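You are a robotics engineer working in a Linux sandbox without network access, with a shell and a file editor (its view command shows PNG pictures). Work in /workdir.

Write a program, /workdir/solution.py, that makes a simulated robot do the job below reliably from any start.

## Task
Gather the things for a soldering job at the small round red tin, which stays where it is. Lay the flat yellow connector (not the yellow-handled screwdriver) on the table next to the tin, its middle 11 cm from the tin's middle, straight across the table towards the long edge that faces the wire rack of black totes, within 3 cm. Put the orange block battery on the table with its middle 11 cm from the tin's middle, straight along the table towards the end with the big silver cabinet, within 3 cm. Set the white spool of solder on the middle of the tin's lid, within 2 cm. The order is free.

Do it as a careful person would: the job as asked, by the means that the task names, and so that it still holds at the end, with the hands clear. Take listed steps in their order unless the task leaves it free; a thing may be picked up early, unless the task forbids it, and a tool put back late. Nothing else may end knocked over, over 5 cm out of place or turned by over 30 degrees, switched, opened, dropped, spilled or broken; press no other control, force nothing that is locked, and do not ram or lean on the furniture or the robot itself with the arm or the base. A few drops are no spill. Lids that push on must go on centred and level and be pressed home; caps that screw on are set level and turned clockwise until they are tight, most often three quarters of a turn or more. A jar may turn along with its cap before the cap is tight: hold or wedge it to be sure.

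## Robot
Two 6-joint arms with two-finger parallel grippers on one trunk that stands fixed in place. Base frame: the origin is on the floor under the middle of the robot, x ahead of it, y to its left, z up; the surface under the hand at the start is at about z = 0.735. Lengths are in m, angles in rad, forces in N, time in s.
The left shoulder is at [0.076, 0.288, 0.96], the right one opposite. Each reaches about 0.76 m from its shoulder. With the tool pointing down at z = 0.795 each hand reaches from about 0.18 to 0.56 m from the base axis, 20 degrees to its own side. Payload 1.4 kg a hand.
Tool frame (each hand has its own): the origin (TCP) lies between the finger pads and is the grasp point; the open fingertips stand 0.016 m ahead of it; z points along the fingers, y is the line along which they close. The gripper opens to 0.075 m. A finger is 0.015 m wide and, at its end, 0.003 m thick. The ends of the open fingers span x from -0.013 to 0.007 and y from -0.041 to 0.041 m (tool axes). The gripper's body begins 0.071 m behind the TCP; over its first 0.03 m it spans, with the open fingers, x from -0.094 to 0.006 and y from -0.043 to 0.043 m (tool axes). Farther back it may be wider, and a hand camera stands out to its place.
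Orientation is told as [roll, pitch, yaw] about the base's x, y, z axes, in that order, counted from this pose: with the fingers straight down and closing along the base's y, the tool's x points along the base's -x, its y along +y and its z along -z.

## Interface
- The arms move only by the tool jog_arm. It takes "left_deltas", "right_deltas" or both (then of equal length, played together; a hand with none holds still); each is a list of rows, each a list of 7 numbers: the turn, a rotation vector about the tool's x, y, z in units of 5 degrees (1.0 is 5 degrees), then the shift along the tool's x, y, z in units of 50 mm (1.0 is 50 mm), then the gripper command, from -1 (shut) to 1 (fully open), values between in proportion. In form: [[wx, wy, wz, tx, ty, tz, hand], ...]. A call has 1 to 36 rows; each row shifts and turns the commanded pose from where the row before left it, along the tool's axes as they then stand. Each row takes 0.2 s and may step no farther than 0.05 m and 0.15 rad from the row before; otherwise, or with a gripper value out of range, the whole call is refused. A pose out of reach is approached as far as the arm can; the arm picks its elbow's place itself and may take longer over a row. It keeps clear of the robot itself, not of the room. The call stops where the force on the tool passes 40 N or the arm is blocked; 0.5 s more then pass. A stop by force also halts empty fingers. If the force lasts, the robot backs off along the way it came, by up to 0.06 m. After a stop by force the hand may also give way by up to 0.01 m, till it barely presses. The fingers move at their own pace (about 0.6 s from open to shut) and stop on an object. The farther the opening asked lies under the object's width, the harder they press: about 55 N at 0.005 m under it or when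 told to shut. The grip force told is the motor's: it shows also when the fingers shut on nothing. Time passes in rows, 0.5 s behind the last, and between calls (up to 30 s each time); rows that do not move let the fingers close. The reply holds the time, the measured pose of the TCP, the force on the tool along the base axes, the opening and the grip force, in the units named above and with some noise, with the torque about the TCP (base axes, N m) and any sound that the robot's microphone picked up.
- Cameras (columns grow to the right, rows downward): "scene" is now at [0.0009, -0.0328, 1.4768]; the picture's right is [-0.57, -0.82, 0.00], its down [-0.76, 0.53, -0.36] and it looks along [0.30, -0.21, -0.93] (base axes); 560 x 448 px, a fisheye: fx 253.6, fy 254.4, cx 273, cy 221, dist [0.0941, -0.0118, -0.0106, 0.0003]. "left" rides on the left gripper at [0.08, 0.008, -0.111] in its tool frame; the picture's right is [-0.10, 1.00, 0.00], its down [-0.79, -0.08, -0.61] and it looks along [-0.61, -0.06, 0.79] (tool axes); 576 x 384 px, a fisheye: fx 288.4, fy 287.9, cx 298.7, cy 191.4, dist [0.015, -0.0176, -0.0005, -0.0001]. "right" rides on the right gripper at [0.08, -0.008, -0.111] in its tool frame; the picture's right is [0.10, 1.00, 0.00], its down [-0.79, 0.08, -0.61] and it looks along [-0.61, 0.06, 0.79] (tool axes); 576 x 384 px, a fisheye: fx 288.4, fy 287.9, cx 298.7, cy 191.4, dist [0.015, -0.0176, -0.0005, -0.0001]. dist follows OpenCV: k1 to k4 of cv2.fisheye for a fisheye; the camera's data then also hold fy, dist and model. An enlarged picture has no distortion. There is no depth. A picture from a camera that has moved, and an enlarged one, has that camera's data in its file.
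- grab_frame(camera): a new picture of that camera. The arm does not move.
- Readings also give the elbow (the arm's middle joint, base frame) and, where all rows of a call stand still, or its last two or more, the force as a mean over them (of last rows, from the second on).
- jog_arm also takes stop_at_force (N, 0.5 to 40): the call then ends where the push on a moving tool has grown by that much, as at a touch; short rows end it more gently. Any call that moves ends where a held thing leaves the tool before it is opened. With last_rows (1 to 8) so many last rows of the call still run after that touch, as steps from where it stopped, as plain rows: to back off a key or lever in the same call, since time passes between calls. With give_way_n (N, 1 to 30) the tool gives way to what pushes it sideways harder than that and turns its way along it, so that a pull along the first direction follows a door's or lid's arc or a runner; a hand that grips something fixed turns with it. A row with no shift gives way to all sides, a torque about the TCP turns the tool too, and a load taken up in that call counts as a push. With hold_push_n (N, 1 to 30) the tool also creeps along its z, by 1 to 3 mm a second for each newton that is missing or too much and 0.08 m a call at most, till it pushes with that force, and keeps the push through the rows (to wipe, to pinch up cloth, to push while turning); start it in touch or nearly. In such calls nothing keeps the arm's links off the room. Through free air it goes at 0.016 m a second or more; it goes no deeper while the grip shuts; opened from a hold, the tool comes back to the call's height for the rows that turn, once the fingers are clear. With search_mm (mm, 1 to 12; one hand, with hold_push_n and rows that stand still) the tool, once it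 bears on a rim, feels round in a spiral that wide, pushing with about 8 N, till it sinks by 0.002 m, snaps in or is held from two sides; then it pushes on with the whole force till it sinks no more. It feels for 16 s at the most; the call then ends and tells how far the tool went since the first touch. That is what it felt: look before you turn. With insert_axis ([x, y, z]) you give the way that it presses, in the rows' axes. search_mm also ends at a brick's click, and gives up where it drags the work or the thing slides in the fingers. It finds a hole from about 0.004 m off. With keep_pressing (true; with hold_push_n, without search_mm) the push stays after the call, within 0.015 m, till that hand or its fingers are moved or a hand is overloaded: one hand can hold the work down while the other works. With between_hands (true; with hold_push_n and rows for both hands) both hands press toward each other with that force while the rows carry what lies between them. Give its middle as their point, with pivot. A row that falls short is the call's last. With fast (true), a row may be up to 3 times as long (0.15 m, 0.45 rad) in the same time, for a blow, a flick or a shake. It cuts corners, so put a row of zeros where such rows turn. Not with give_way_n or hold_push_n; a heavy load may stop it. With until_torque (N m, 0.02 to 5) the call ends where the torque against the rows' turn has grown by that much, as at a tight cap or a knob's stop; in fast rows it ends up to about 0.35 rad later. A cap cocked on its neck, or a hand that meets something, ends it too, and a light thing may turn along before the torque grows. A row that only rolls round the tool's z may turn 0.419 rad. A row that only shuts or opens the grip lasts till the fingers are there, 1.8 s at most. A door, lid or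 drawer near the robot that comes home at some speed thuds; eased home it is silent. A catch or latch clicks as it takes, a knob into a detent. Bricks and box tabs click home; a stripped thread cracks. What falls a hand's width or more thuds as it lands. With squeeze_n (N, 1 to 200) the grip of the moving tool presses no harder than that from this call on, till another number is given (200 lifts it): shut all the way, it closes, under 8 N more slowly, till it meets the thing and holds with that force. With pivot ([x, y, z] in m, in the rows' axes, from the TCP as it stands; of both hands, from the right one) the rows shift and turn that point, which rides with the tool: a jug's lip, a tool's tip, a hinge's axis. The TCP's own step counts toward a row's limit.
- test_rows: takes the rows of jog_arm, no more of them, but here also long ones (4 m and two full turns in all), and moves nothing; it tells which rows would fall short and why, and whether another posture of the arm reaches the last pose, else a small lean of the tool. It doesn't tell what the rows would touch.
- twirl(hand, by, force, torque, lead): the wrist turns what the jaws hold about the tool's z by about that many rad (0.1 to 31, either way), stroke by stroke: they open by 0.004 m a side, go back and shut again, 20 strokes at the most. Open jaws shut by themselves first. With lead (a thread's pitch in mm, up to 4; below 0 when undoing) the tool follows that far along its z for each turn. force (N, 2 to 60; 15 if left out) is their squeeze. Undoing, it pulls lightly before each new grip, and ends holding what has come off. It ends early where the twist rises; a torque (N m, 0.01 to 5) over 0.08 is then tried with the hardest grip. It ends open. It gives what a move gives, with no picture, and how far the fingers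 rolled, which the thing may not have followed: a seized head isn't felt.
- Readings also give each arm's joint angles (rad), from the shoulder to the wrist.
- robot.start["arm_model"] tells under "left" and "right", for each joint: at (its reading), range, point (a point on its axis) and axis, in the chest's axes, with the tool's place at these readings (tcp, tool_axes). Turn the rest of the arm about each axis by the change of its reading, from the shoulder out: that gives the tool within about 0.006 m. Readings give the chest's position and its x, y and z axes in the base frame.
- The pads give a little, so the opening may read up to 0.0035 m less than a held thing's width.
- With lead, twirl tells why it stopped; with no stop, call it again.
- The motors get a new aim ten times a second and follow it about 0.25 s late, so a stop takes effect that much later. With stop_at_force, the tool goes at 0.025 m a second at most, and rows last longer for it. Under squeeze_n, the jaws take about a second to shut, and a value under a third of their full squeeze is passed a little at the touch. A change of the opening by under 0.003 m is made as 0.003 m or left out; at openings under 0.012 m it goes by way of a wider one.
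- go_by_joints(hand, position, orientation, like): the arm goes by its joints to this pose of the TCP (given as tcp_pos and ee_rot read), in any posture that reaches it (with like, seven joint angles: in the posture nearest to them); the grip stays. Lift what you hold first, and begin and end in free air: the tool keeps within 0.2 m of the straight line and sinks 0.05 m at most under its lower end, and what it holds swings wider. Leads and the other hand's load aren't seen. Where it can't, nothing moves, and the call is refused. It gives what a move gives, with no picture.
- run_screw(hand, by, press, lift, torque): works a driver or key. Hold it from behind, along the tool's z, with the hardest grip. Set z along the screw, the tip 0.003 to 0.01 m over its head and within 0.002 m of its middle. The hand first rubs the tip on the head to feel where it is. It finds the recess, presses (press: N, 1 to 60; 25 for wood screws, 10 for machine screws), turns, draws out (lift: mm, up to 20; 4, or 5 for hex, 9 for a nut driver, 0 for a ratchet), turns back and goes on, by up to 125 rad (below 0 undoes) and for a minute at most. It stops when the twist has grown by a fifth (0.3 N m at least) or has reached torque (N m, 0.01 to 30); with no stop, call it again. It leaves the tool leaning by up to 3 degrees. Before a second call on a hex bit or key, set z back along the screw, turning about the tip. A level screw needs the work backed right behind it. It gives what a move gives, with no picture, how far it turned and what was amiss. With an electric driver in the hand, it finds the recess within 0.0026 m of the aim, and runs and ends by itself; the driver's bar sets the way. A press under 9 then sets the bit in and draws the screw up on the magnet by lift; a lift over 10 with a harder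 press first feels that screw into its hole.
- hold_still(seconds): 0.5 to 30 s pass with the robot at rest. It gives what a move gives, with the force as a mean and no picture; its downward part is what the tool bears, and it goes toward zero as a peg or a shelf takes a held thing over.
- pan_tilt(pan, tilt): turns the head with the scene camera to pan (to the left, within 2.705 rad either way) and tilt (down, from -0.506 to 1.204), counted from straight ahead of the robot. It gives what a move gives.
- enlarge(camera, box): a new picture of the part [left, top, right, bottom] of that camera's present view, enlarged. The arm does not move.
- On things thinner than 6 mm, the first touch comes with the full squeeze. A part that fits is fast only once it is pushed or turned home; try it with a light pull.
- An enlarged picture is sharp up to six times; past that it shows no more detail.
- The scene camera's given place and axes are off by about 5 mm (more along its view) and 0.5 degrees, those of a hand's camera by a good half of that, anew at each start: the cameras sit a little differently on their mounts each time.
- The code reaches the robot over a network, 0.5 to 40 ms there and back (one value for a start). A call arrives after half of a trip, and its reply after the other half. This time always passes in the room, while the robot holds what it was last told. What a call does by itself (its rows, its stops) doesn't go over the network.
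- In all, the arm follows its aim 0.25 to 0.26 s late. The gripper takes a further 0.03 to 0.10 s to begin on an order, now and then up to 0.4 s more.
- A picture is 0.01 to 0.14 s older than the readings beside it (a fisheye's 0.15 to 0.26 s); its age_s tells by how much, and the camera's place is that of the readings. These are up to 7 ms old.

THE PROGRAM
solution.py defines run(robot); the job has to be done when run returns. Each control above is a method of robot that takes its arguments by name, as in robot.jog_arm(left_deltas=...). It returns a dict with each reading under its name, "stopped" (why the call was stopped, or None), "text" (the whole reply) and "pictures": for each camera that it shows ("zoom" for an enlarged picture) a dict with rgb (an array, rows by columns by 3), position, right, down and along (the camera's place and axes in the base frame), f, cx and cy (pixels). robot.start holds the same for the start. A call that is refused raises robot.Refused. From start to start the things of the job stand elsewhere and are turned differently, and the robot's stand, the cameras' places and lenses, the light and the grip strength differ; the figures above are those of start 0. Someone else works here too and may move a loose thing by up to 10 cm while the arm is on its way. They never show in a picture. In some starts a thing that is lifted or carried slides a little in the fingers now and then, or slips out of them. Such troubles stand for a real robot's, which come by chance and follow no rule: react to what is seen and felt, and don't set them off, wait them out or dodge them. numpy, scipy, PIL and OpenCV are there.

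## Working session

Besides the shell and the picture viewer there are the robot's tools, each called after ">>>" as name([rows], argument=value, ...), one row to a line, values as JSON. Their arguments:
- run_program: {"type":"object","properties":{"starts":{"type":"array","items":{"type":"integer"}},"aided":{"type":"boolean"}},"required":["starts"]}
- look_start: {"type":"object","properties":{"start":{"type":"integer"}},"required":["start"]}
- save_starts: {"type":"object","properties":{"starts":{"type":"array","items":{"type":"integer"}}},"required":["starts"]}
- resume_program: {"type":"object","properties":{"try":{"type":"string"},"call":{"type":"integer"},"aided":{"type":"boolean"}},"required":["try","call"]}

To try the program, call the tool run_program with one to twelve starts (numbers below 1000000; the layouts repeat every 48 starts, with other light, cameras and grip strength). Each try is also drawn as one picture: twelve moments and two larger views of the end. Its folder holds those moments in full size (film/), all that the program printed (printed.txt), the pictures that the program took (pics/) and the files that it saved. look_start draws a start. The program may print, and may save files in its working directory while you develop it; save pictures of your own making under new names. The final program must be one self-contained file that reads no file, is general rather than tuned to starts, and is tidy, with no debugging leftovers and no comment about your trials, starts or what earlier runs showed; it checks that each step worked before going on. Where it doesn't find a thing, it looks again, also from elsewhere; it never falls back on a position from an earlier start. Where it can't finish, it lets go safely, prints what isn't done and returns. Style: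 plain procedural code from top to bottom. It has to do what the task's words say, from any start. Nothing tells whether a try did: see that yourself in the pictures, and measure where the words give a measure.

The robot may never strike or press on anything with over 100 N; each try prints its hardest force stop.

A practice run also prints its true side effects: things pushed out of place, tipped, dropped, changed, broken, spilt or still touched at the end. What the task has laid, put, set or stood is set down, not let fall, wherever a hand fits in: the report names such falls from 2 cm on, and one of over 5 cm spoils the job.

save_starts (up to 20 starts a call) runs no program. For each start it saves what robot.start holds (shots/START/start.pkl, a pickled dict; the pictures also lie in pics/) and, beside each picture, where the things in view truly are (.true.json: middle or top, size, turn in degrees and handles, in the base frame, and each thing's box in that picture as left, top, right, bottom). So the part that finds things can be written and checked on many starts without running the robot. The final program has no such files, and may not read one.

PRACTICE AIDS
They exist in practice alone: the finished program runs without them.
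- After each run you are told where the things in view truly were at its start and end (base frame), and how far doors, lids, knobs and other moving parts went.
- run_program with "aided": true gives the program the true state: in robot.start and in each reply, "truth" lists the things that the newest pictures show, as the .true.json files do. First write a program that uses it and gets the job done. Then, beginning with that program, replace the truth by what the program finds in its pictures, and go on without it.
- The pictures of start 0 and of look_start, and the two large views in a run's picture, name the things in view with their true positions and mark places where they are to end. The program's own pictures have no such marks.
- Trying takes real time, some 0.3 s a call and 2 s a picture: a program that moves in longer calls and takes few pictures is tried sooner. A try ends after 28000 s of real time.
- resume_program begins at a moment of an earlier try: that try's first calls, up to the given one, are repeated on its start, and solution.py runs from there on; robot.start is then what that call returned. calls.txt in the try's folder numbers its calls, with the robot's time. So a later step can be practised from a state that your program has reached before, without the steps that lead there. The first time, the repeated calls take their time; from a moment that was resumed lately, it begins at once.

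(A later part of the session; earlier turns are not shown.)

```bash
cd /workdir; cat src/b_vision.py src/c_motion.py
```

```text
# ------------------------------------------------------------------ pictures

def to_pixels(camera, points):
    offset = np.asarray(points, float) - camera["position"]
    x, y, z = offset @ camera["right"], offset @ camera["down"], offset @ camera["along"]
    if camera.get("model") == "fisheye":
        radius = np.hypot(x, y) + 1e-12
        angle = np.minimum(np.arctan2(radius, z), 1.5)
        scale = angle * np.polyval([*camera["dist"][::-1], 1], angle ** 2) / radius
    else:
        scale = 1 / np.maximum(z, 1e-3)
    return np.stack([camera["cx"] + camera["f"] * x * scale,
                     camera["cy"] + camera.get("fy", camera["f"]) * y * scale], -1)


def to_rays(camera, pixels):
    pixels = np.asarray(pixels, float)
    x = (pixels[..., 0] - camera["cx"]) / camera["f"]
    y = (pixels[..., 1] - camera["cy"]) / camera.get("fy", camera["f"])
    z = np.ones_like(x)
    if camera.get("model") == "fisheye":
        radius = angle = np.hypot(x, y) + 1e-12
        for _ in range(10):
            angle = radius / np.polyval([*camera["dist"][::-1], 1], angle ** 2)
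        x, y, z = x * np.sin(angle) / radius, y * np.sin(angle) / radius, np.cos(angle)
    rays = np.stack([x, y, z], -1) @ np.array([camera["right"], camera["down"], camera["along"]])
    return rays / np.linalg.norm(rays, axis=-1, keepdims=True)


def at_height(eye, rays, height):
    """Where rays from the eye come down to a height."""
    return eye + rays * (height - eye[2]) / np.minimum(rays[..., 2:], -1e-3)


def in_view(camera, points, border=2):
    pixels = to_pixels(camera, points)
    ahead = (points - camera["position"]) @ camera["along"]
    inside = (pixels >= border) & (pixels < np.array(camera["rgb"].shape[1::-1]) - border - 1)
    return inside.all(-1) & (ahead > 0.5 * length(points - camera["position"]))


def pixel_rays(camera):
    return to_rays(camera, np.stack(np.indices(camera["rgb"].shape[:2])[::-1], -1))


def moved_camera(camera, shift, turn, pivot):
    """The camera turned about a pivot and shifted."""
    axes = {name: turn @ camera[name] for name in ("right", "down", "along")}
    return {**camera, **axes, "position": pivot + shift + turn @ (camera["position"] - pivot)}


def top_view(views, middle, bearing, pixel, count):
    """What a camera in the place of these views would show of the table, looking straight down.

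    Later views cover earlier ones. The picture's right lies along the bearing.
    """
    eye, right, down = views[0]["position"], level(bearing), level(bearing - np.pi / 2)
    top = {"position": eye, "right": right, "down": down, "along": -UP, "f": (eye[2] - TABLE) / pixel,
           "cx": count / 2 - (middle - eye) @ right / pixel, "cy": count / 2 - (middle - eye) @ down / pixel,
           "rgb": np.zeros((count, count, 3), np.uint8), "seen": np.zeros((count, count), bool)}
    top["spots"] = at_height(eye, pixel_rays(top), TABLE)
    for view in views:
        inside = in_view(view, top["spots"])
        pixels = to_pixels(view, top["spots"]).astype(np.float32)
        top["rgb"][inside] = cv2.remap(view["rgb"], pixels, None, cv2.INTER_CUBIC)[inside]
        top["seen"] |= inside
    return top


def grown(mask, pixels):
    """The mask grown by so many pixels, or shrunk if they are negative."""
    if pixels < 0:
        return ~grown(~mask, -pixels)
    return cv2.distanceTransform((~mask).astype(np.uint8), cv2.DIST_L2, 5) <= pixels


def share(mask, region):
    """The part of a region that a mask covers."""
    return (mask & region).sum() / max(region.sum(), 1)


def silhouette(camera, parts):
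    """Mask of the pixels of an undistorted picture that these convex parts cover."""
    mask = np.zeros(camera["rgb"].shape[:2], np.uint8)
    for points in parts:
        ahead = points[(points - camera["position"]) @ camera["along"] > 0.01]
        if len(ahead) > 2:
            cv2.fillConvexPoly(mask, cv2.convexHull(to_pixels(camera, ahead).round().astype(np.int32)), 1)
    return mask > 0


def shape_of(thing):
    return [part @ thing.axes.T + thing.middle for part in PARTS[thing.kind]]


def hue_strength_value(rgb):
    hsv = cv2.cvtColor(cv2.GaussianBlur(rgb.astype(np.float32) / 255, (0, 0), 0.7), cv2.COLOR_RGB2HSV)
    return (hsv[..., 0] + 180) % 360 - 180, hsv[..., 1], hsv[..., 2]


def colour_masks(rgb, kind):
    """Masks of the thing's colour. Glare and shade call for several levels."""
    hue, strength, value = hue_strength_value(rgb)
    if kind == "tin":
        red = (hue > -16) & (hue < 6.5) & (strength > 0.38) & (value > 0.1)
        return [red, red | (hue > -16) & (hue < 9) & (strength > 0.15) & (value > 0.7)]
    if kind == "battery":
        return [(hue >= 6.5) & (hue < 26) & (strength > 0.48) & (value > 0.1)]
    if kind == "connector":
        yellow = (hue > 43) & (hue < 75) & (strength > 0.38)
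        lit = yellow & (value > 0.25)
        return [lit, lit | (hue > 52) & (hue < 75) & (strength > 0.1) & (value > 0.75), yellow & (value > 0.1)]
    grey = strength < 0.22
    white = np.percentile(value * grey, 99.5)
    return [grey & (value > part * white) for part in (0.9, 0.8, 0.7, 0.6, 0.5)]


def with_black_cap(rgb, orange, hidden):
    """Masks of the battery as a whole; from straight above, its cap is all that shows."""
    value = hue_strength_value(rgb)[2]
    darks = [(value < part * np.median(value[~hidden])) & ~hidden for part in (0.4, 0.6) if not hidden.all()]
    return [ndimage.binary_fill_holes(grown(grown(orange | dark, 2), -2)) for dark in darks]


def snapped(camera, mask):
    """The mask grown or shrunk a little, so that it just covers the edge that the picture shows there."""
    if mask.all() or not mask.any():
        return mask
    reach = int(0.03 * camera["f"])
    beyond = (ndimage.distance_transform_edt(~mask) - ndimage.distance_transform_edt(mask)).round()
    steepness = ndimage.gaussian_gradient_magnitude(np.log(camera["rgb"].mean(-1) + 10), 2)
    shifts = np.unique(beyond[np.abs(beyond) < reach])
    return beyond < shifts[np.argmax(ndimage.median(steepness, beyond, shifts))] + 4


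def patches(mask, least):
    """The connected patches of a mask that have at least so many pixels, as masks."""
    count, labels, stats, _ = cv2.connectedComponentsWithStats(mask.astype(np.uint8))
    return [labels == i for i in range(1, count) if stats[i, cv2.CC_STAT_AREA] >= least]


def middle_pixel(patch):
    return np.argwhere(patch).mean(0)[::-1]


def rim_pixels(rgb, patch, holes, hidden):
    """Points on the edge round a patch, without those where a shadow or something else cuts it off."""
    rims = cv2.findContours(patch.astype(np.uint8), cv2.RETR_LIST if holes else cv2.RETR_EXTERNAL,
                            cv2.CHAIN_APPROX_NONE)[0]
    pixels = np.concatenate(rims)[:, 0]
    inner = ((pixels > 3) & (pixels < np.array(patch.shape[::-1]) - 4)).all(1)
    pixels = pixels[inner & ~grown(hidden, 2)[pixels[:, 1], pixels[:, 0]]]
    pixels = pixels[::max(1, len(pixels) // 100)]
    soft = cv2.GaussianBlur(patch.astype(np.float32), (0, 0), 1.5)
    inward = np.stack([cv2.Sobel(soft, -1, 1, 0), cv2.Sobel(soft, -1, 0, 1)], -1)[pixels[:, 1], pixels[:, 0]]
    inward /= np.linalg.norm(inward, axis=1, keepdims=True) + 1e-9
    steps = np.linspace(-3, 3, 13)
    crossing = pixels[:, None] + steps[:, None] * inward[:, None]
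    colours = np.array([ndimage.map_coordinates(plane, crossing.T[::-1], float, order=1) for plane in rgb.transpose(2, 0, 1)])
    change = (np.diff(colours, axis=1) ** 2).sum(0) ** 2 + 1e-9
    pixels = pixels + ((steps[1:] - 0.25) @ change / change.sum(0))[:, None] * inward
    contrast = length((colours[:, -1] - colours[:, 0]).T)
    return pixels[contrast > 8]


def outlines(camera, kind, near, within, hidden):
    """Patches of the thing's colour and of about its size near a place, with their rims as rays."""
    distance = np.linalg.norm(near - camera["position"])
    pixel = distance * ((near - camera["position"]) @ camera["along"] / distance) ** 1.5 / camera["f"]
    size = np.sort(SIZE[kind])
    found, masks = [], [("colour", mask) for mask in colour_masks(camera["rgb"], kind)]
    if kind == "battery":
        masks += [("whole", mask) for mask in with_black_cap(camera["rgb"], masks[0][1], hidden)]
    for shows, mask in masks:
        mask = cv2.morphologyEx(mask.astype(np.uint8), cv2.MORPH_OPEN, np.ones((3, 3), np.uint8))
        for patch in patches(mask, 0.2 * size[0] * size[1] / pixel ** 2):
            close = length(camera["position"] + distance * to_rays(camera, middle_pixel(patch)) - near) < within
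            new = all((patch ^ other.patch).sum() > 0.02 * patch.sum() for other in found)
            if close and new and patch.sum() * pixel ** 2 < 3 * size[1] * size[2]:
                rim = to_rays(camera, rim_pixels(camera["rgb"], patch, kind == "spool", hidden))
                found.append(SimpleNamespace(camera=camera, patch=patch, shows=shows, hidden=hidden, rim=rim))
    return [outline for outline in found if len(outline.rim) > 20]


def edge_outlines(camera, thing, hidden):
    """The sharp edges round where a thing should be, as one outline; they last where a shadow spoils its colour."""
    near = grown(silhouette(camera, shape_of(thing)), 0.08 * camera["f"])
    edges = (cv2.Canny(cv2.GaussianBlur(camera["rgb"], (0, 0), 1.5), 8, 24, L2gradient=True) > 0) & near & ~hidden
    rim = to_rays(camera, np.argwhere(edges)[::6, ::-1])
    return [SimpleNamespace(camera=camera, patch=edges, shows="edges", hidden=hidden, rim=rim)] * (len(rim) > 20)


# --------------------------------------------------- fitting shapes to rims

def rim_gaps(eye, rim, thing):
    """For each outline that the thing shows, how far outside of it each ray passes."""
    ahead = thing.middle - eye
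    distance = np.linalg.norm(ahead)
    across = np.cross(ahead, [0.31, 0.83, 0.46])
    view = np.stack([across, np.cross(ahead, across), ahead], 1)
    view /= np.linalg.norm(view, axis=0)
    seen = rim @ view
    seen = distance * seen[:, :2] / seen[:, 2:]
    gaps = []
    for part in PARTS[thing.kind]:
        points = (part @ thing.axes.T + ahead) @ view
        points = distance * points[:, :2] / np.maximum(points[:, 2:], 1e-3)
        hull = points[cv2.convexHull((1000 * points).astype(np.float32), returnPoints=False)[:, 0]]
        normals = (np.roll(hull, -1, 0) - hull)[:, ::-1] * [1, -1]
        normals /= np.linalg.norm(normals, axis=1, keepdims=True) + 1e-12
        gaps.append((seen @ normals.T - (hull * normals).sum(1)).max(1))
    if thing.kind in ROUND:
        joint, facing = np.minimum(*gaps[:2]), gaps[int(ahead @ thing.axes[:, 2] > 0)]
        gaps = [joint] if thing.kind == "tin" else [joint, facing, gaps[2]]
    return np.array(gaps)


def best_fit(gaps_for, spread, start=None, scales=(0.008, 0.003, 0.001, 0.0005)):
    """The values, expected within their spread of zero, that lay the outlines on the rims.

    gaps_for(values) gives a list of rim_gaps. Rays that fit no outline count less and less.
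    """
    spread = np.array(spread, float)
    values = np.zeros(len(spread)) if start is None else np.array(start, float)
    for scale in np.repeat(scales, 4):
        parts = [np.abs(gaps).argmin(0) for gaps in gaps_for(values)]

        def misses(trial):
            return np.concatenate([gaps[part, np.arange(len(part))] for gaps, part in zip(gaps_for(trial), parts)])

        miss = misses(values)
        slopes = np.array([misses(values + step) - miss for step in 1e-4 * np.eye(len(values))]) / 1e-4
        weighted = slopes * 0.3 * scale ** 2 / (scale ** 2 + 0.5 * miss ** 2) ** 2
        values = values - np.linalg.solve(weighted @ slopes.T + np.diag(spread ** -2),
                                          weighted @ miss + values / spread ** 2)
    return values


def expected_patch(outline, thing):
    """The mask that a thing would give in the place of an outline's patch."""
    camera, parts = outline.camera, shape_of(thing)
    expected = whole = silhouette(camera, parts[:2])
    above = (camera["position"] - thing.middle) @ thing.axes[:, 2]
    if thing.kind == "spool":
        expected = silhouette(camera, [parts[int(above < 0)]]) & ~silhouette(camera, parts[2:])
    elif thing.kind == "battery" and outline.shows == "colour" and above > SIZE["battery"][2] / 2:
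        expected = whole & ~silhouette(camera, parts[1:])
    if outline.shows == "edges":
        return (whole & ~grown(whole, -1)) | (expected & ~grown(expected, -1))
    return expected


def match(outline, thing, strictness=2.0):
    """From 0 to 1: how well a thing explains an outline. The strictness tells how much a missing part counts."""
    covered = share(grown(outline.patch, 3), expected_patch(outline, thing) & ~outline.hidden)
    if outline.shows == "edges":
        return 0.85 * covered ** 2
    fitting = (np.abs(rim_gaps(outline.camera["position"], outline.rim, thing)).min(0) < 0.0012).mean()
    inside = share(grown(silhouette(outline.camera, shape_of(thing)), 2), outline.patch)
    return fitting * inside * covered ** strictness


def likeliest_ray(outline, thing):
    """The ray to the thing's middle if it is moved across the picture to where it best overlaps the patch."""
    weights = np.where(grown(outline.patch, 2), 1, np.where(outline.hidden, 0, -0.5))[::3, ::3]
    overlap = signal.correlate(weights, 1.0 * expected_patch(outline, thing)[::3, ::3], method="fft")
    shift = np.array(np.unravel_index(overlap.argmax(), overlap.shape)) - weights.shape + 1
    return to_rays(outline.camera, to_pixels(outline.camera, thing.middle) + 3 * shift[::-1])


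def shifted(thing, values):
    """The thing slid along the table by two values and turned by the third."""
    return new_thing(thing.kind, thing.middle + [values[0], values[1], 0], turned("z", values[2]) @ thing.axes)


def resting_fit(outline, kind, ground):
    """The thing at rest on a level ground that best explains an outline, and how well it does."""
    eye = outline.camera["position"]
    best = (0.0, None)
    for rest in RESTS[kind]:
        thing = new_thing(kind, np.zeros(3), rest)
        height = ground + extent(thing, UP) / 2
        thing.middle = at_height(eye, to_rays(outline.camera, middle_pixel(outline.patch)), height)
        count = 1 if kind in ROUND and upright(thing) else 4 if upright(thing) else 8
        for angle in np.arange(count) * np.pi / 4:
            first = shifted(thing, [0, 0, angle])
            first.middle = at_height(eye, likeliest_ray(outline, first), height)
            values = best_fit(lambda trial: [rim_gaps(eye, outline.rim, shifted(first, trial))], [0.03, 0.03, 1],
                              scales=(0.004, 0.002, 0.001, 0.0005))
            fitted = shifted(first, values)
            score = match(outline, fitted) - (0 if upright(thing) else 0.12)
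            if score > best[0]:
                best = (score, fitted)
        if best[0] > 0.85:
            break
    return best


# ------------------------------------------------------------ moving the arms
#
# A pose is a position and a matrix of axes. "Read" poses are what the robot
# tells; "true" poses include the error that the hand's camera has shown.

class Setback(Exception):
    """A step did not work out."""


def new_cell(robot):
    """Everything that is known about the robot and the table."""
    cell = SimpleNamespace(robot=robot, readings=robot.start, things={}, clutter=None, home_pan=0.0,
                           toward_rack=None, failed=[],
                           opening={hand: WIDEST for hand in SIDE},
                           error={hand: (np.zeros(3), np.eye(3)) for hand in SIDE})
    cell.command = {hand: read_pose(cell, hand) for hand in SIDE}
    return cell


def read_pose(cell, hand, readings=None):
    readings = readings or cell.readings
    turn = Rotation.from_euler("xyz", readings[hand + "_ee_rot"]).as_matrix()
    return np.array(readings[hand + "_tcp_pos"], float), turn @ FINGERS_DOWN


def true_pose(cell, hand):
    return as_true(cell, hand, read_pose(cell, hand))


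def as_read(cell, hand, pose):
    shift, turn = cell.error[hand]
    return pose[0] - shift, turn.T @ pose[1]


def joints_at(cell, hand, pose):
    return joints_for(hand, *as_read(cell, hand, pose))[0]


def as_true(cell, hand, pose):
    shift, turn = cell.error[hand]
    return pose[0] + shift, turn @ pose[1]


def raised(cell, hand, pose, rise):
    return as_true(cell, hand, risen(hand, *as_read(cell, hand, pose), rise))


def backed(cell, hand, pose, back):
    """True poses drawn back along the fingers; the farther, the more they are upright and the elbow is bent."""
    axes = matrix(np.cross(UP, pose[1][..., 2]) * back / 0.3) @ pose[1]
    read = as_read(cell, hand, (pose[0] - back * axes[..., 2], axes))
    return as_true(cell, hand, within_reach(hand, *read, reserve=0.1 * back))


def grip_width(cell, hand):
    return cell.readings[hand + "_grip_width"]


def go_to(cell, hand, pose):
    """Go by the joints to a read pose. This also settles where the command stands."""
    orientation = Rotation.from_matrix(pose[1] @ FINGERS_DOWN).as_euler("xyz")
    cell.command[hand] = pose
    with suppress(cell.robot.Refused):
        cell.readings = cell.robot.go_by_joints(hand=hand, position=pose[0].tolist(), orientation=orientation.tolist(),
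                                                like=joints_for(hand, *pose)[0].tolist())


def jog(cell, hand, poses, pace, settling=0):
    """Lead the command through read poses, by the pace a row at most, and check that the hand follows."""
    position, axes = cell.command[hand]
    rows, stopped, grip = [], None, 2 * cell.opening[hand] / WIDEST - 1
    for pose in poses:
        for goal, goal_axes in zip(*straight_path(hand, (position, axes), pose, pace)):
            rows.append(np.r_[vector(axes.T @ goal_axes) / (5 * DEGREE), (goal - position) @ axes / 0.05, grip].tolist())
            position, axes = goal, goal_axes
    rows += [[0, 0, 0, 0, 0, 0, grip]] * settling
    while rows and not stopped:
        cell.readings = cell.robot.jog_arm(**{hand + "_deltas": rows[:36]})
        rows, stopped = rows[36:], cell.readings["stopped"]
    cell.command[hand] = position, axes
    behind = length(position - read_pose(cell, hand)[0])
    if stopped or behind > 0.035:
        say('STOP', hand, stopped, cell.readings[hand + "_force"], (position - read_pose(cell, hand)[0]) * 1000)  #dev
        go_to(cell, hand, read_pose(cell, hand))
        # Friction alone can make a stretched arm count as blocked just short of its aim.
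        if behind > 0.025 or "blocked" not in stopped:
            raise Setback(stopped or f"the {hand} hand did not follow")


def set_opening(cell, hand, opening):
    cell.opening[hand] = float(np.clip(opening, 0, WIDEST))
    jog(cell, hand, [cell.command[hand]], 0.01)


def travel(cell, hand, stations, pace=0.045):
    """Move through free air by way of these sets of joint angles."""
    jog(cell, hand, zip(*joint_path(hand, joints_for(hand, *cell.command[hand])[0], *stations)), pace)


def way_in(cell, hand, pose):
    """Joint angles from the parked arm to a pose: first round, then down."""
    joints = joints_at(cell, hand, pose)
    return [np.r_[joints[0], PARKED[1:]], joints]


def miss_of(cell, hand, goal):
    position, axes = true_pose(cell, hand)
    return length(goal[0] - position) + 0.06 * length(vector(goal[1] @ axes.T))


def ease(cell, hand, goal, within):
    """Go gently to a true pose, then move each joint's command on by what friction leaves of its way.

    The corrections are small, as large ones set the arm swinging, and they never press the hand down hard.
    """
    for attempt in range(11):
        say('   ease', (true_pose(cell, hand)[0] - goal[0]) * 1000, vector(true_pose(cell, hand)[1] @ goal[1].T) / DEGREE, 'lead', (cell.command[hand][0] - read_pose(cell, hand)[0]) * 1000, cell.readings[hand + "_force"], truths(), level=2)  #dev
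        miss = miss_of(cell, hand, goal)
        if miss < within + 0.0005 * attempt:
            return
        part, lower = (min(0.007 / miss, 1), 0.014) if attempt else (1, 0.005)
        way = joints_at(cell, hand, goal) - joints_for(hand, *read_pose(cell, hand))[0]
        position, axes, _ = pose_for(hand, joints_for(hand, *cell.command[hand])[0] + part * way)
        position[2] = max(position[2], as_read(cell, hand, goal)[0][2] - lower)
        jog(cell, hand, [within_reach(hand, position, axes, reserve=-0.0005)], 0.005, settling=3)
    raise Setback(f"the {hand} hand did not get to its place")


def lift(cell, hand, rise, pace=0.012):
    """Raise the hand. It tilts where a joint comes to the end of its range."""
    rises = np.linspace(0, rise, int(rise / 0.025) + 2)[1:, None]
    joints = joints_for(hand, *risen(hand, *cell.command[hand], rises))[0]
    jog(cell, hand, zip(*pose_for(hand, in_range(joints))[:2]), pace)


def sink(cell, hand, depth):
    """Go down in short steps till the hand stops following. Tells whether it did within this depth.

    The joints are soft, so a touch shows far sooner in the hand's place than in the force.
    Friction alone can hold the hand for a step or two.
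    """
    heights = []
    for _ in range(int(depth / 0.002)):
        position, axes = cell.command[hand]
        jog(cell, hand, [within_reach(hand, position - 0.002 * UP, axes)], 0.004)
        heights.append(read_pose(cell, hand)[0][2])
        say('   down', true_pose(cell, hand)[0] * 1000, 'lead', (cell.command[hand][0] - read_pose(cell, hand)[0]) * 1000, cell.readings[hand + "_force"], level=2)  #dev
        under_way = heights[0] - heights[-1] > 0.005 or heights[-1] - position[2] > 0.01
        if under_way and len(heights) > 5 and heights[-6] - heights[-1] < 0.003:
            jog(cell, hand, [(position + 0.005 * UP, axes)], 0.004)
            return True
    return False


def swing_in(cell, hand):
    """Swing the hand level toward the robot's middle, away from tall things that may stand beside or over it."""
    position, axes = cell.command[hand]
    offset = position - SHOULDER[hand]
    angle = -SIDE[hand] * max(SIDE[hand] * bearing_of(offset) + INWARD, 0)
    with suppress(Setback):
        jog(cell, hand, [(SHOULDER[hand] + turn @ offset, axes) for turn in turned("z", np.linspace(0, angle, 8))], 0.02)


def park(cell, hand):
    """Take the arm up and to its side, out of the head camera's way. Where it is held up, it backs off first."""
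    for _ in range(4):
        with suppress(Setback):
            lift(cell, hand, max(1.12 - cell.command[hand][0][2], 0), 0.04)
            travel(cell, hand, [np.r_[joints_for(hand, *cell.command[hand])[0][0], PARKED[1:]], PARKED])
            break
        with suppress(Setback):
            position, axes = cell.command[hand]
            jog(cell, hand, [within_reach(hand, position - 0.03 * axes[:, 2], axes)], 0.01)
    go_to(cell, hand, pose_for(hand, PARKED)[:2])
    cell.error[hand] = np.zeros(3), np.eye(3)
```

```bash
cd /workdir; cat src/d_survey.py src/e_plan.py
```

```text
# ------------------------------------------------------- finding the things

HEAD_TILT = 0.85
STEREO_PAN = 1.2
VOXEL, GRID, TALLEST = 0.005, 260, 0.27


def head_view(cell, pan, tilt=HEAD_TILT):
    cell.readings = cell.robot.pan_tilt(pan=float(np.clip(pan, -2.7, 2.7)), tilt=tilt)
    return cell.robot.grab_frame(camera="scene")["pictures"]["scene"]


def hand_camera(cell, hand):
    """The hand's camera as it truly stands now, with its picture from the start."""
    (first, first_axes), (position, axes) = read_pose(cell, hand, cell.robot.start), true_pose(cell, hand)
    return moved_camera(cell.robot.start["pictures"][hand], position - first, axes @ first_axes.T, first)


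def truly_placed(cell, name, picture):
    if name == "scene":
        return picture
    return moved_camera(picture, *cell.error[name], read_pose(cell, name)[0])


def enlarged(cell, name, camera, point, radius):
    """A new picture of what lies within a radius of a point."""
    size = np.array(camera["rgb"].shape[1::-1])
    half = np.clip(camera["f"] * radius / length(point - camera["position"]), 46, 150)
    middle = np.clip(to_pixels(camera, point), half, size - half)
    box = [int(edge) for edge in (*(middle - half), *(middle + half))]
    return truly_placed(cell, name, cell.robot.enlarge(camera=name, box=box)["pictures"]["zoom"])


def behind_plate(camera):
    middle, size = PLATE
    return silhouette(camera, [middle + size * np.array(list(product(*[np.linspace(-0.5, 0.5, 30)] * 2, [0.5])))])


def behind_arms(cell, camera):
    parts = [corners(size) + middle for middle, size in BODY[1:]]
    for hand in SIDE:
        pose = true_pose(cell, hand)
        fingers = [carried(pose, finger_points(grip_width(cell, hand), side)) for side in (1, -1)]
        if length(camera["position"] - pose[0]) < 0.16:
            rail = carried(pose, corners([0.1, 0.09, 0.01]) + [-0.044, 0, -0.073])
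            parts += fingers + [rail]
        else:
            links = np.r_[[SHOULDER[hand]], pose_for(hand, joints_at(cell, hand, pose))[2]]
            ball = block([0.08] * 3, 0.04)
            parts += [np.r_[start + ball, end + ball] for start, end in zip(links, links[1:])]
            parts.append(np.concatenate(fingers + [carried(pose, hand_points(hand))]))
    return grown(silhouette(camera, parts), int(0.014 * camera["f"]))


def behind_robot(cell, camera):
    """Mask of the pixels that the robot may cover."""
    return behind_arms(cell, camera) | grown(behind_plate(camera), int(0.014 * camera["f"]))


def behind_others(cell, camera, kind, place):
    """Mask of the pixels where the plate, another thing or the clutter may hide this place."""
    eye = camera["position"]
    parts = [part for thing in cell.things.values() for part in shape_of(thing)
             if thing.kind != kind and length(thing.middle - eye) < length(place - eye)]
    if cell.clutter:
        tops = cell.clutter.tops
        tops = tops[(apart(tops, eye) < apart(place, eye) - 0.02) & (apart(tops, place) < 0.2)]
        parts += [corners([VOXEL, VOXEL, top[2] - TABLE]) + top - (top[2] - TABLE) / 2 * UP for top in tops]
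    return snapped(camera, behind_plate(camera)) | grown(silhouette(camera, parts), int(0.003 * camera["f"]))


def hints(cell, view, kind):
    """Places within reach where a view shows a patch of the thing's colour, the likeliest first."""
    top = top_view([view], np.array([0.3, 0.0, TABLE]), 0.0, 0.0025, 800)
    reachable = np.minimum(*(apart(top["spots"], place) for place in SHOULDER.values())) < 0.9
    free = top["seen"] & reachable & ~grown(behind_robot(cell, top), -3)
    expected = np.prod(np.sort(SIZE[kind])[1:]) / 0.0025 ** 2
    masks = colour_masks(top["rgb"] * free[..., None], kind)
    likeness, found, places = np.mean(masks, axis=0), [], []
    for mask in masks:
        for patch in patches(grown(grown(mask, -1), 1), 0.06 * expected):
            standing_out = likeness[patch].mean() - likeness[grown(patch, 6) & ~grown(patch, 2)].mean()
            found.append((0.15 * abs(np.log(patch.sum() / expected)) - standing_out, tuple(middle_pixel(patch))))
    for _, pixel in sorted(found):
        place = at_height(top["position"], to_rays(top, pixel), TABLE + 0.02)
        if all(apart(place, other) > 0.04 for other in places):
            places.append(place)
    return places[:12]


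def find(cell, name, view, kind):
    """Look for a thing in a view, first where it was last. Tells whether it was found."""
    if kind == "tin" and "spool" in cell.things and cell.things["spool"].middle[2] > TABLE + SIZE["tin"][2]:
        return True  # The spool rests on it and hides it.
    last = [cell.things[kind].middle] if kind in cell.things else []
    best, best_score = None, 0.58
    for place in last + hints(cell, view, kind):
        if best_score > 0.8 or not in_view(view, place):
            continue
        close = enlarged(cell, name, view, place, 0.1)
        hidden = behind_arms(cell, close) | behind_others(cell, close, kind, place)
        for outline in outlines(close, kind, place, 0.08, hidden):
            fits = [resting_fit(outline, kind, TABLE)]
            if kind == "spool" and "tin" in cell.things:
                score, thing = resting_fit(outline, kind, TABLE + SIZE["tin"][2])
                if thing and apart(thing.middle, cell.things["tin"].middle) < 0.035:
                    fits.append((score, thing))
            for score, thing in fits:
                if score > best_score:
                    best, best_score = thing, score
    say('find', name, kind, best and describe(cell, best), round(best_score, 2), level=1 if best else 0)  #dev
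    if best:
        cell.things[kind] = best
    return best is not None


def survey(cell, kinds):
    """Find these things with the head from several sides, then with the hands. Tells which are missing."""
    missing = list(kinds)
    for pan in cell.home_pan, -0.8, 0.8:
        if missing:
            view = head_view(cell, pan)
            missing = [kind for kind in missing if not find(cell, "scene", view, kind)]
    for hand, turn in product(SIDE, (-1.2, 1.2)):
        if missing:
            bearing = -SIDE[hand] * INWARD
            pose = SHOULDER[hand] + 0.26 * level(bearing) + 0.02 * UP, tool_axes(bearing + turn, 0.0)
            travel(cell, hand, way_in(cell, hand, pose))
            view = cell.robot.grab_frame(camera=hand)["pictures"][hand]
            missing = [kind for kind in missing if not find(cell, hand, view, kind)]
            park(cell, hand)
    for kind in missing:
        cell.things.pop(kind, None)
    return missing


# ----------------------------------------------- the table and its clutter

def bare_table(top, free, tin):
    """Mask of the pixels of a top view that show the bare table: its colour, and no edges."""
    pixel = (top["position"][2] - TABLE) / top["f"]
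    shades = cv2.GaussianBlur(np.log(top["rgb"] + np.float32(8)), (0, 0), 1.2)
    shades -= np.median(shades[free & (apart(top["spots"], tin.middle) < 0.25)], axis=0)
    light = shades.mean(-1)
    like = free & (np.abs(shades - light[..., None]).max(-1) < 0.09) & (light > -0.55) & (light < 0.7)
    like &= ndimage.gaussian_gradient_magnitude(light, 1.0) < 0.03
    inner = grown(like, -int(0.007 / pixel))
    return like & grown(np.any(patches(inner, (0.12 / pixel) ** 2), axis=0), int(0.008 / pixel))


def across_table(cell):
    """The bearing square to the table's long edges, one way or the other."""
    tin = cell.things["tin"]
    top = top_view([head_view(cell, bearing_of(tin.middle))], tin.middle, 0.0, 0.003, 600)
    free = top["seen"] & ~behind_robot(cell, top)
    whole = ndimage.binary_fill_holes(bare_table(top, free, tin))
    edge = top["spots"][whole & ~grown(whole, -1) & grown(free, -4)]
    bearings = np.arange(720) * np.pi / 720
    lines = ((edge - tin.middle) @ level(bearings).T / 0.002 + 1000).astype(int)
    votes = [np.convolve(np.bincount(line), [1, 2, 2, 1]).max() for line in lines.T]
    show('edge', top["rgb"], whole & ~grown(whole, -1) & grown(free, -4), ~free)  #dev
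    return bearings[np.argmax(votes)]


def find_rack(cell):
    """The way across the table toward the rack: the side with the totes' yellow lids."""
    across = across_table(cell)
    for tilt in 0.45, 0.15:
        lids = []
        for bearing in across, across - np.pi:
            view = head_view(cell, bearing, tilt)
            hue, strength, value = hue_strength_value(view["rgb"])
            yellow = (hue > 45) & (hue < 70) & (strength > 0.5) & (value > 0.3)
            lids.append((yellow & (pixel_rays(view) @ level(bearing) > 0.75)).sum())
        say('rack', np.round(across / DEGREE, 1), lids)  #dev
        if max(lids) > 100 + 3 * min(lids):
            return level(across - np.pi * np.argmax(lids))
    raise Setback("the rack of totes was not found")


def aligned(top, other, bare):
    """The other top view's picture, laid onto this one by the grain of the bare table."""
    grains = []
    for rgb in top["rgb"], other["rgb"]:
        light = np.log(rgb.mean(-1, dtype=np.float32) + 20)
        grains.append(np.clip(cv2.GaussianBlur(light, (0, 0), 1.5) - cv2.GaussianBlur(light, (0, 0), 7), -0.02, 0.02))
    likeness = cv2.matchTemplate(np.pad(grains[1] * bare, 20), grains[0] * bare, cv2.TM_CCORR)
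    warp = np.eye(3, dtype=np.float32)
    warp[:2, 2] = np.array(cv2.minMaxLoc(likeness)[3]) - 20
    stop = cv2.TERM_CRITERIA_COUNT | cv2.TERM_CRITERIA_EPS, 30, 1e-4
    try:
        warp = cv2.findTransformECC(*grains, warp.copy(), cv2.MOTION_HOMOGRAPHY, stop, bare.astype(np.uint8), 1)[1]
    except cv2.error:
        print("The two views of the table are matched by a shift only.")
    say('warp', warp.ravel(), level=1)  #dev
    return cv2.warpPerspective(other["rgb"], warp, bare.shape[::-1], flags=cv2.INTER_CUBIC | cv2.WARP_INVERSE_MAP)


def stereo_heights(top, other, bare):
    """For each pixel of a top view, how high over the table the two views put it."""
    pair = [cv2.GaussianBlur(np.clip((np.log(rgb + np.float32(20)) - 3) * 95, 0, 255), (0, 0), 0.7).astype(np.uint8)
            for rgb in (top["rgb"], aligned(top, other, bare))]
    matcher = cv2.StereoSGBM_create(minDisparity=-4, numDisparities=32, blockSize=5, P1=200, P2=2400,
                                    mode=cv2.STEREO_SGBM_MODE_HH)
    depth = top["position"][2] - TABLE
    slip = cv2.medianBlur(np.maximum(matcher.compute(*pair), 0).astype(np.float32), 5) / 16 * depth / top["f"]
    return depth * slip / (apart(top["position"], other["position"]) + slip)


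def stereo_scale(cell, top, heights):
    """How the measured heights of the known things compare with their true ones."""
    ratios = []
    for points in map(surface, cell.things.values()):
        tallest = points[:, 2].max()
        face = silhouette(top, [points[points[:, 2] > tallest - 0.003]])
        ratios += [np.median(heights[face]) / (tallest - TABLE)] if face.any() else []
    return np.clip(np.median(ratios), 0.7, 1.3)


def column_heights(top, feet, mask):
    """How tall a column on each foot could be without leaving a mask of the top view."""
    heights, standing = np.zeros(feet.shape[:2]), np.ones(feet.shape[:2], bool)
    for height in np.arange(0.002, TALLEST, 0.003):
        pixels = to_pixels(top, feet + height * UP).round().astype(int).clip(0, len(mask) - 1)
        standing &= mask[pixels[..., 1], pixels[..., 0]]
        heights[standing] = height
    return heights


def clutter_heights(cell, feet, top, other):
    """The clutter's height on each foot of a grid.

    Small things are measured by stereo. Large ones are too plain for that,
    and are taken to be as tall as they could be.
    """
    eye = top["position"]
    free = top["seen"] & other["seen"] & ~behind_robot(cell, top)
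    bare = bare_table(top, free, cell.things["tin"])
    own = grown(silhouette(top, [part for thing in cell.things.values() for part in shape_of(thing)]), 7)
    if "connector" in cell.things:
        grey = hue_strength_value(top["rgb"])[1] < 0.25
        own &= ~(grey & grown(silhouette(top, shape_of(cell.things["connector"])), -2))

    edges = np.percentile(top["spots"][bare] @ cell.toward_rack, [0.1, 99.9])

    def on_table(points):
        return np.abs(points @ cell.toward_rack - edges.mean()) < np.ptp(edges) / 2 - 0.015

    small = grown(~bare, -3) & free & ~own & on_table(top["spots"])
    rise = stereo_heights(top, other, grown(bare, -8))
    rise = rise[small] / stereo_scale(cell, top, rise)
    points = eye + (top["spots"][small] - eye) * (1 - rise[:, None] / (eye[2] - TABLE))
    index = tuple(((points - feet[0, 0]) / VOXEL).round().astype(int)[:, :2].clip(0, GRID - 1).T)
    heights, support = np.zeros((2, GRID, GRID))
    np.maximum.at(heights, index, rise)
    np.add.at(support, index, 1)
    heights = np.minimum(heights * (support > 5), column_heights(top, feet, grown(~bare, 1)))
    heights = ndimage.median_filter(ndimage.grey_closing(heights, 3), 3)

    large = grown(grown(~bare & ~own, -45), 45)
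    in_sight = (column_heights(top, feet, free) > 0) & on_table(feet)
    heights = np.maximum(heights, ndimage.grey_opening(column_heights(top, feet, large) * in_sight, 5))
    heights[heights < 0.008] = 0
    for thing in cell.things.values():
        heights[thing_distance(feet + (thing.middle[2] - TABLE) * UP, thing) < 0.006] = 0
    show('bare', top["rgb"], small, ~free)  #dev
    return heights


def map_clutter(cell):
    """Measure what else stands on the table, and how far each point above the table is from it."""
    tin = cell.things["tin"].middle
    middle = np.mean([thing.middle for thing in cell.things.values()], axis=0)
    ahead = bearing_of(tin)
    tiles = [middle + 0.24 * level(ahead + (quarter + 0.5) * np.pi / 2) for quarter in range(4)]
    views = []
    for pan in cell.home_pan + np.copysign(STEREO_PAN, ahead - cell.home_pan), cell.home_pan:
        view = head_view(cell, pan)
        views.insert(0, [view] + [enlarged(cell, "scene", view, tile, 0.23) for tile in tiles])
    baseline = bearing_of(views[1][0]["position"] - views[0][0]["position"])
    offsets = (np.stack(np.indices((GRID, GRID)), -1) - GRID / 2) * VOXEL
    feet = np.dstack([tin[:2] + offsets, np.full((GRID, GRID), TABLE)])
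    heights = clutter_heights(cell, feet, *(top_view(group, tin, baseline, 0.001, 1300) for group in views))
    solid = (np.arange(0, TALLEST + 0.05, VOXEL) < heights[..., None] + VOXEL / 2) & (heights[..., None] > 0)
    cell.clutter = SimpleNamespace(corner=feet[0, 0], tops=(feet + heights[..., None] * UP)[heights > 0],
                                   distance=ndimage.distance_transform_edt(~solid, VOXEL).astype(np.float32))
    show_heights(heights)  #dev


# ----------------------------------------------------------------- planning
#
# A "hold" is a thing as it lies in the tool frame. Costs grow from 0 where
# there is ample room to infinity where there is too little.

PAD = np.array([-0.004, 0.0, 0.007])
FAR_LOOK, NEAR_LOOK, LAST_LOOK = 0.13, 0.065, 0.03
STRETCHED = 0.01
CARRY_HEIGHTS = 0.06, 0.09, 0.12, 0.16

# The ways each thing may be left, and what they cost.
ENDS = {"connector": [(np.eye(3), 0), (turned("x", np.pi), 0)],
        "spool": [(np.eye(3), 0), (turned("x", np.pi), 0)],
        "battery": [(np.eye(3), 0)] + [(turned("y", np.pi / 2) @ turned("z", face * np.pi / 2), 10) for face in range(4)]}


def shortfall(value, least, ample):
    return np.where(value < least, np.inf, (np.maximum(ample - value, 0) / (ample - least)) ** 2)


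def hold_of(thing, pose):
    position, axes = pose
    return new_thing(thing.kind, np.einsum("...i,...ij->...j", thing.middle - position, axes),
                     np.swapaxes(axes, -1, -2) @ thing.axes)


def closing_line(hold):
    """The line across a held thing along which the fingers press."""
    if hold.kind in ROUND:
        return np.eye(3)[1]
    line = hold.axes[:, np.abs(hold.axes[1]).argmax()]
    return line * np.sign(line[1])


def pinched(hold):
    """The hold once the fingers have pushed the thing to the middle between them."""
    line = closing_line(hold)
    return new_thing(hold.kind, hold.middle - [0, (hold.middle - PAD) @ line / line[1], 0], hold.axes)


def held_thing(hold, pose):
    position, axes = pose
    return new_thing(hold.kind, position + axes @ hold.middle, axes @ hold.axes)


def pose_on(thing, hold):
    """The TCP pose that has this hold on a thing."""
    axes = thing.axes @ hold.axes.T
    return thing.middle - axes @ hold.middle, axes


def gaps(cell, points, without, body=True):
    """How near each set of points comes to the clutter, the other things and the robot's body."""
    index = np.moveaxis((points - cell.clutter.corner) / VOXEL, -1, 0)
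    found = [ndimage.map_coordinates(cell.clutter.distance, index, order=1, mode="nearest") - VOXEL / 2]
    found += [thing_distance(points, thing) for thing in cell.things.values() if thing.kind not in without]
    found += [box_distance(points, middle, np.eye(3), size) - 0.008 for middle, size in BODY if body]
    return np.min(found, axis=(0, -1))


def spare_reach(cell, hand, pose):
    return joints_for(hand, *as_read(cell, hand, pose))[1]


def reach_cost(cell, hand, pose):
    """For joints near the end of their range, and for a stretched arm, which swings."""
    joints, spare = joints_for(hand, *as_read(cell, hand, pose))
    margin = np.minimum(joints - LOWEST, HIGHEST - joints).min(-1)
    twisted = (joints[..., 5] - np.pi / 2) ** 2 + joints[..., 6] ** 2
    return (shortfall(spare, 0.0018, 0.04) + 5 * shortfall(spare, 0.0018, STRETCHED)
            + shortfall(margin, 0.03, 0.2) + 0.15 * twisted)


def heights_of(hand, pose, opening):
    """How high the hand's body and its lower fingertip are over the table."""
    position, axes = pose
    body, tips = ((axes[..., 2, :] @ points.T).min(-1) + position[..., 2] - TABLE
                  for points in (hand_points(hand), both_fingers(0.0)))
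    return body, tips - opening / 2 * np.abs(axes[..., 2, 1])


def table_cost(hand, pose, opening=0.045):
    body, tips = heights_of(hand, pose, opening)
    return 3 * shortfall(body, -0.0001, 0.022) + 0.5 * shortfall(tips, -0.0001, 0.007)


def room_cost(cell, hand, pose, opening, kind, doubt=0.0):
    """For how near the hand and the arm, give or take a doubt, come to anything but the thing of this kind."""
    links = pose_for(hand, joints_at(cell, hand, pose))[2]
    body, fingers = (gaps(cell, carried(pose, points), [kind]) - doubt
                     for points in (hand_points(hand), both_fingers(opening)))
    return (4 * shortfall(body, 0.0, 0.03) + 3 * shortfall(fingers, 0.0, 0.02)
            + 6 * shortfall(np.minimum(body, fingers), 0.0, 0.01)
            + 2 * shortfall(gaps(cell, links, [kind], body=False) - doubt, 0.035, 0.065))


def column_cost(cell, hand, pose, opening, kind, backs=()):
    """For the room at these poses, above them, and drawn back from them; the hand is surer of its place lower down."""
    stations = [(raised(cell, hand, pose, rise), 0) for rise in (0, LAST_LOOK, NEAR_LOOK, 0.11)]
    stations += [(backed(cell, hand, pose, back), 0.3 * max(back - NEAR_LOOK, 0)) for back in backs]
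    reached = np.isfinite([reach_cost(cell, hand, station) for station, _ in stations]).all(0)
    room = np.max([room_cost(cell, hand, station, opening, kind, doubt) for station, doubt in stations], 0)
    return np.where(reached, room, np.inf)


def turning_cost(axes, other):
    """From 0 to 1 as two orientations differ."""
    return np.sqrt(np.maximum(3 - (axes * other).sum((-1, -2)), 0)) / 2


def grips_for(hand, thing):
    """TCP poses and openings that grip a thing, and what each costs for being askew, shallow or off the middle.

    A skewed hand points at the thing's middle, so that the fingers turn it into line as they shut.
    """
    if thing.kind in ROUND and upright(thing):
        faces = np.arange(36) * np.pi / 18
    else:
        lines = [axis for axis in thing.axes.T if abs(axis[2]) < 0.5 and extent(thing, axis) < 0.06]
        faces = [bearing_of(line) + turn for line in lines for turn in (np.pi / 2, -np.pi / 2)]
    skews, banks, slides, margins, rises = {
        "connector": (range(-24, 25, 6), range(-21, 22, 7), np.linspace(-0.9, 0.9, 13), [28, 17], [2, 6]),
        "battery": ([-10, 0, 10], [0], [-0.4, 0, 0.4], [28, 18], [2, 5, 8, 12]),
        "spool": ([0], [0], [0], [28], [-2, 1, 4, 8])}[thing.kind]
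    face, skew, bank, tilt, slide, rise, margin = (values.ravel() for values in np.meshgrid(
        faces, skews, banks, np.r_[-48:45:3, 45:63:1.5], slides, rises, margins))
    heading, width = face + skew * DEGREE, extent(thing, level(face + np.pi / 2))
    axes = tool_axes(heading, tilt * DEGREE, bank * DEGREE)
    cosine, sine = np.cos(skew * DEGREE), np.abs(np.sin(skew * DEGREE))
    along = slide * (cosine * extent(thing, level(face)) / 2 - sine * width / 3)
    opening = np.minimum(width + margin / 1000 + 2 * sine * np.abs(along), WIDEST)
    position = thing.middle + along[:, None] * level(heading) + rise[:, None] / 1000 * UP - axes @ PAD
    position[:, 2] -= np.minimum(*heights_of(hand, (position, axes), opening)).clip(max=0)
    bite = thing.middle[2] + extent(thing, UP) / 2 - TABLE - heights_of(hand, (position, axes), -width)[1]
    cost = ((skew / 22) ** 2 * (1 + 3 * slide ** 2) + (bank / 16) ** 2 + ((tilt - 15) / 80) ** 2
            + 0.5 * slide ** 2 + 15 * np.abs(slide) ** 5 + 6 * shortfall(bite, 0.006, 0.015)
            + (rise - min(rises)) / (5 if thing.kind == "spool" else 25) + 3 * width)
    return (position, axes), opening, cost


def placings(cell, hand, hold, spot, count, leans):
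    """TCP poses that set held things down on a spot, turned many ways, and their costs for reach and table."""
    ends, costs, lean = zip(*[(turned("z", 2 * np.pi * yaw / count) @ rest, cost + (lean / 7) ** 2, lean)
                              for rest, cost in ENDS[hold.kind] for yaw in range(count) for lean in leans])
    middle, own = hold.middle[..., None, :], hold.axes[..., None, :, :]
    axes = np.array(ends) @ np.swapaxes(own, -1, -2) @ turned("y", np.array(lean) * DEGREE)
    height = extent(new_thing(hold.kind, spot, axes @ own), UP)
    pose = spot + height[..., None] / 2 * UP - (axes @ middle[..., None])[..., 0], axes
    return pose, costs + reach_cost(cell, hand, pose) + table_cost(hand, pose)


def best_placing(cell, hand, hold, spot, opening, start):
    """The best TCP pose to set a held thing down on a spot, coming from a pose, and its cost."""
    leans = [0, -4, 4, -8, 8, -14, 14] if hold.kind == "connector" else [0, -3, 3]
    pose, cost = placings(cell, hand, hold, spot, 36, leans)
    cost = cost + turning_cost(pose[1], start[1])
    best = np.argsort(cost)[:100]
    pose, cost = picked(pose, best), cost[best]
    beside = [hold.kind] + ["tin"] * int(spot[2] > TABLE)
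    cost = cost + column_cost(cell, hand, pose, opening, hold.kind)
    cost = cost + 3 * shortfall(gaps(cell, carried(pose, surface(hold)), beside), 0.002, 0.02)
    return picked(pose, cost.argmin()), cost.min()


def best_carry(cell, hand, hold, start, end):
    """The poses over the start and the end between which a thing is best carried, and the cost."""
    options = []
    for height in CARRY_HEIGHTS:
        bottoms = [carried(pose, surface(hold))[:, 2].min() for pose in (start, end)]
        over = [raised(cell, hand, pose, max(TABLE + height - bottom, least))
                for pose, bottom, least in zip((start, end), bottoms, (0, 0.045))]
        path = joint_path(hand, *(joints_for(hand, *pose)[0] for pose in over))
        load = carried(path, surface(hold))
        cost = (room_cost(cell, hand, path, extent(hold, np.eye(3)[1]), hold.kind, 0.004) + table_cost(hand, path)
                + 4 * shortfall(np.minimum(gaps(cell, load, [hold.kind]), load[..., 2].min(-1) - TABLE), 0.008, 0.04))
        options.append((over, cost.max() + 6 * height))
    return min(options, key=lambda option: option[1])


def best_grips(cell, hand, thing, spot, facing):
    """The most promising grips of a hand for moving a thing to a spot: their cost, pose and opening."""
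    pose, opening, cost = grips_for(hand, thing)
    cost = cost + reach_cost(cell, hand, pose) + table_cost(hand, pose, opening)
    if facing is not None:
        cost = cost + 2 * turning_cost(pose[1], facing)
    for failed in cell.failed:
        if failed.hand == hand and failed.hold.kind == thing.kind:
            unlike = turning_cost(pose[1], failed.grip[1]) / 0.1 + length(pose[0] - failed.grip[0]) / 0.02
            cost = cost + 1 + 2 / (1 + unlike ** 2)

    keep = np.argsort(cost)[:np.clip(np.isfinite(cost).sum(), 1, 8000)]
    pose, opening, cost = picked(pose, keep), opening[keep], cost[keep]
    cost = cost + shortfall(thing_distance(carried(pose, both_fingers(opening)), thing).min(-1), 0.004, 0.014)
    onward = placings(cell, hand, hold_of(thing, pose), spot, 12, [0])[1].min(-1)

    keep = np.argsort(cost + onward + room_cost(cell, hand, pose, opening, thing.kind))[:600]
    pose, opening, cost, onward = picked(pose, keep), opening[keep], cost[keep], onward[keep]
    cost = cost + column_cost(cell, hand, pose, opening, thing.kind, np.linspace(NEAR_LOOK + 0.02, FAR_LOOK, 3))
    return [(cost[i], picked(pose, i), opening[i]) for i in np.argsort(cost + onward)[np.arange(15) ** 2 % len(cost)]
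            if np.isfinite(cost[i] + onward[i])]


def best_plan(cell, thing, spot, hands, facing=None):
    """The best way to move a thing to a spot, or None. With facing, grips near those tool axes are preferred."""
    best = None
    for hand in hands:
        for cost, pose, opening in best_grips(cell, hand, thing, spot, facing):
            if best and cost > best.cost:
                continue
            hold = hold_of(thing, pose)
            end, placing_cost = best_placing(cell, hand, hold, spot, opening, pose)
            path = joint_path(hand, *way_in(cell, hand, backed(cell, hand, pose, FAR_LOOK)))
            cost = cost + placing_cost + room_cost(cell, hand, path, WIDEST, None, 0.02).max()
            if cost < (best.cost if best else np.inf):
                cost = cost + best_carry(cell, hand, hold, pose, end)[1]
            if cost < (best.cost if best else np.inf):
                best = SimpleNamespace(hand=hand, grip=pose, hold=hold, opening=opening, spot=spot, cost=cost)
                best.note = (placing_cost, end)  #dev
    say('plan', thing.kind, best and tell_plan(cell, thing, best))  #dev
    return best
```

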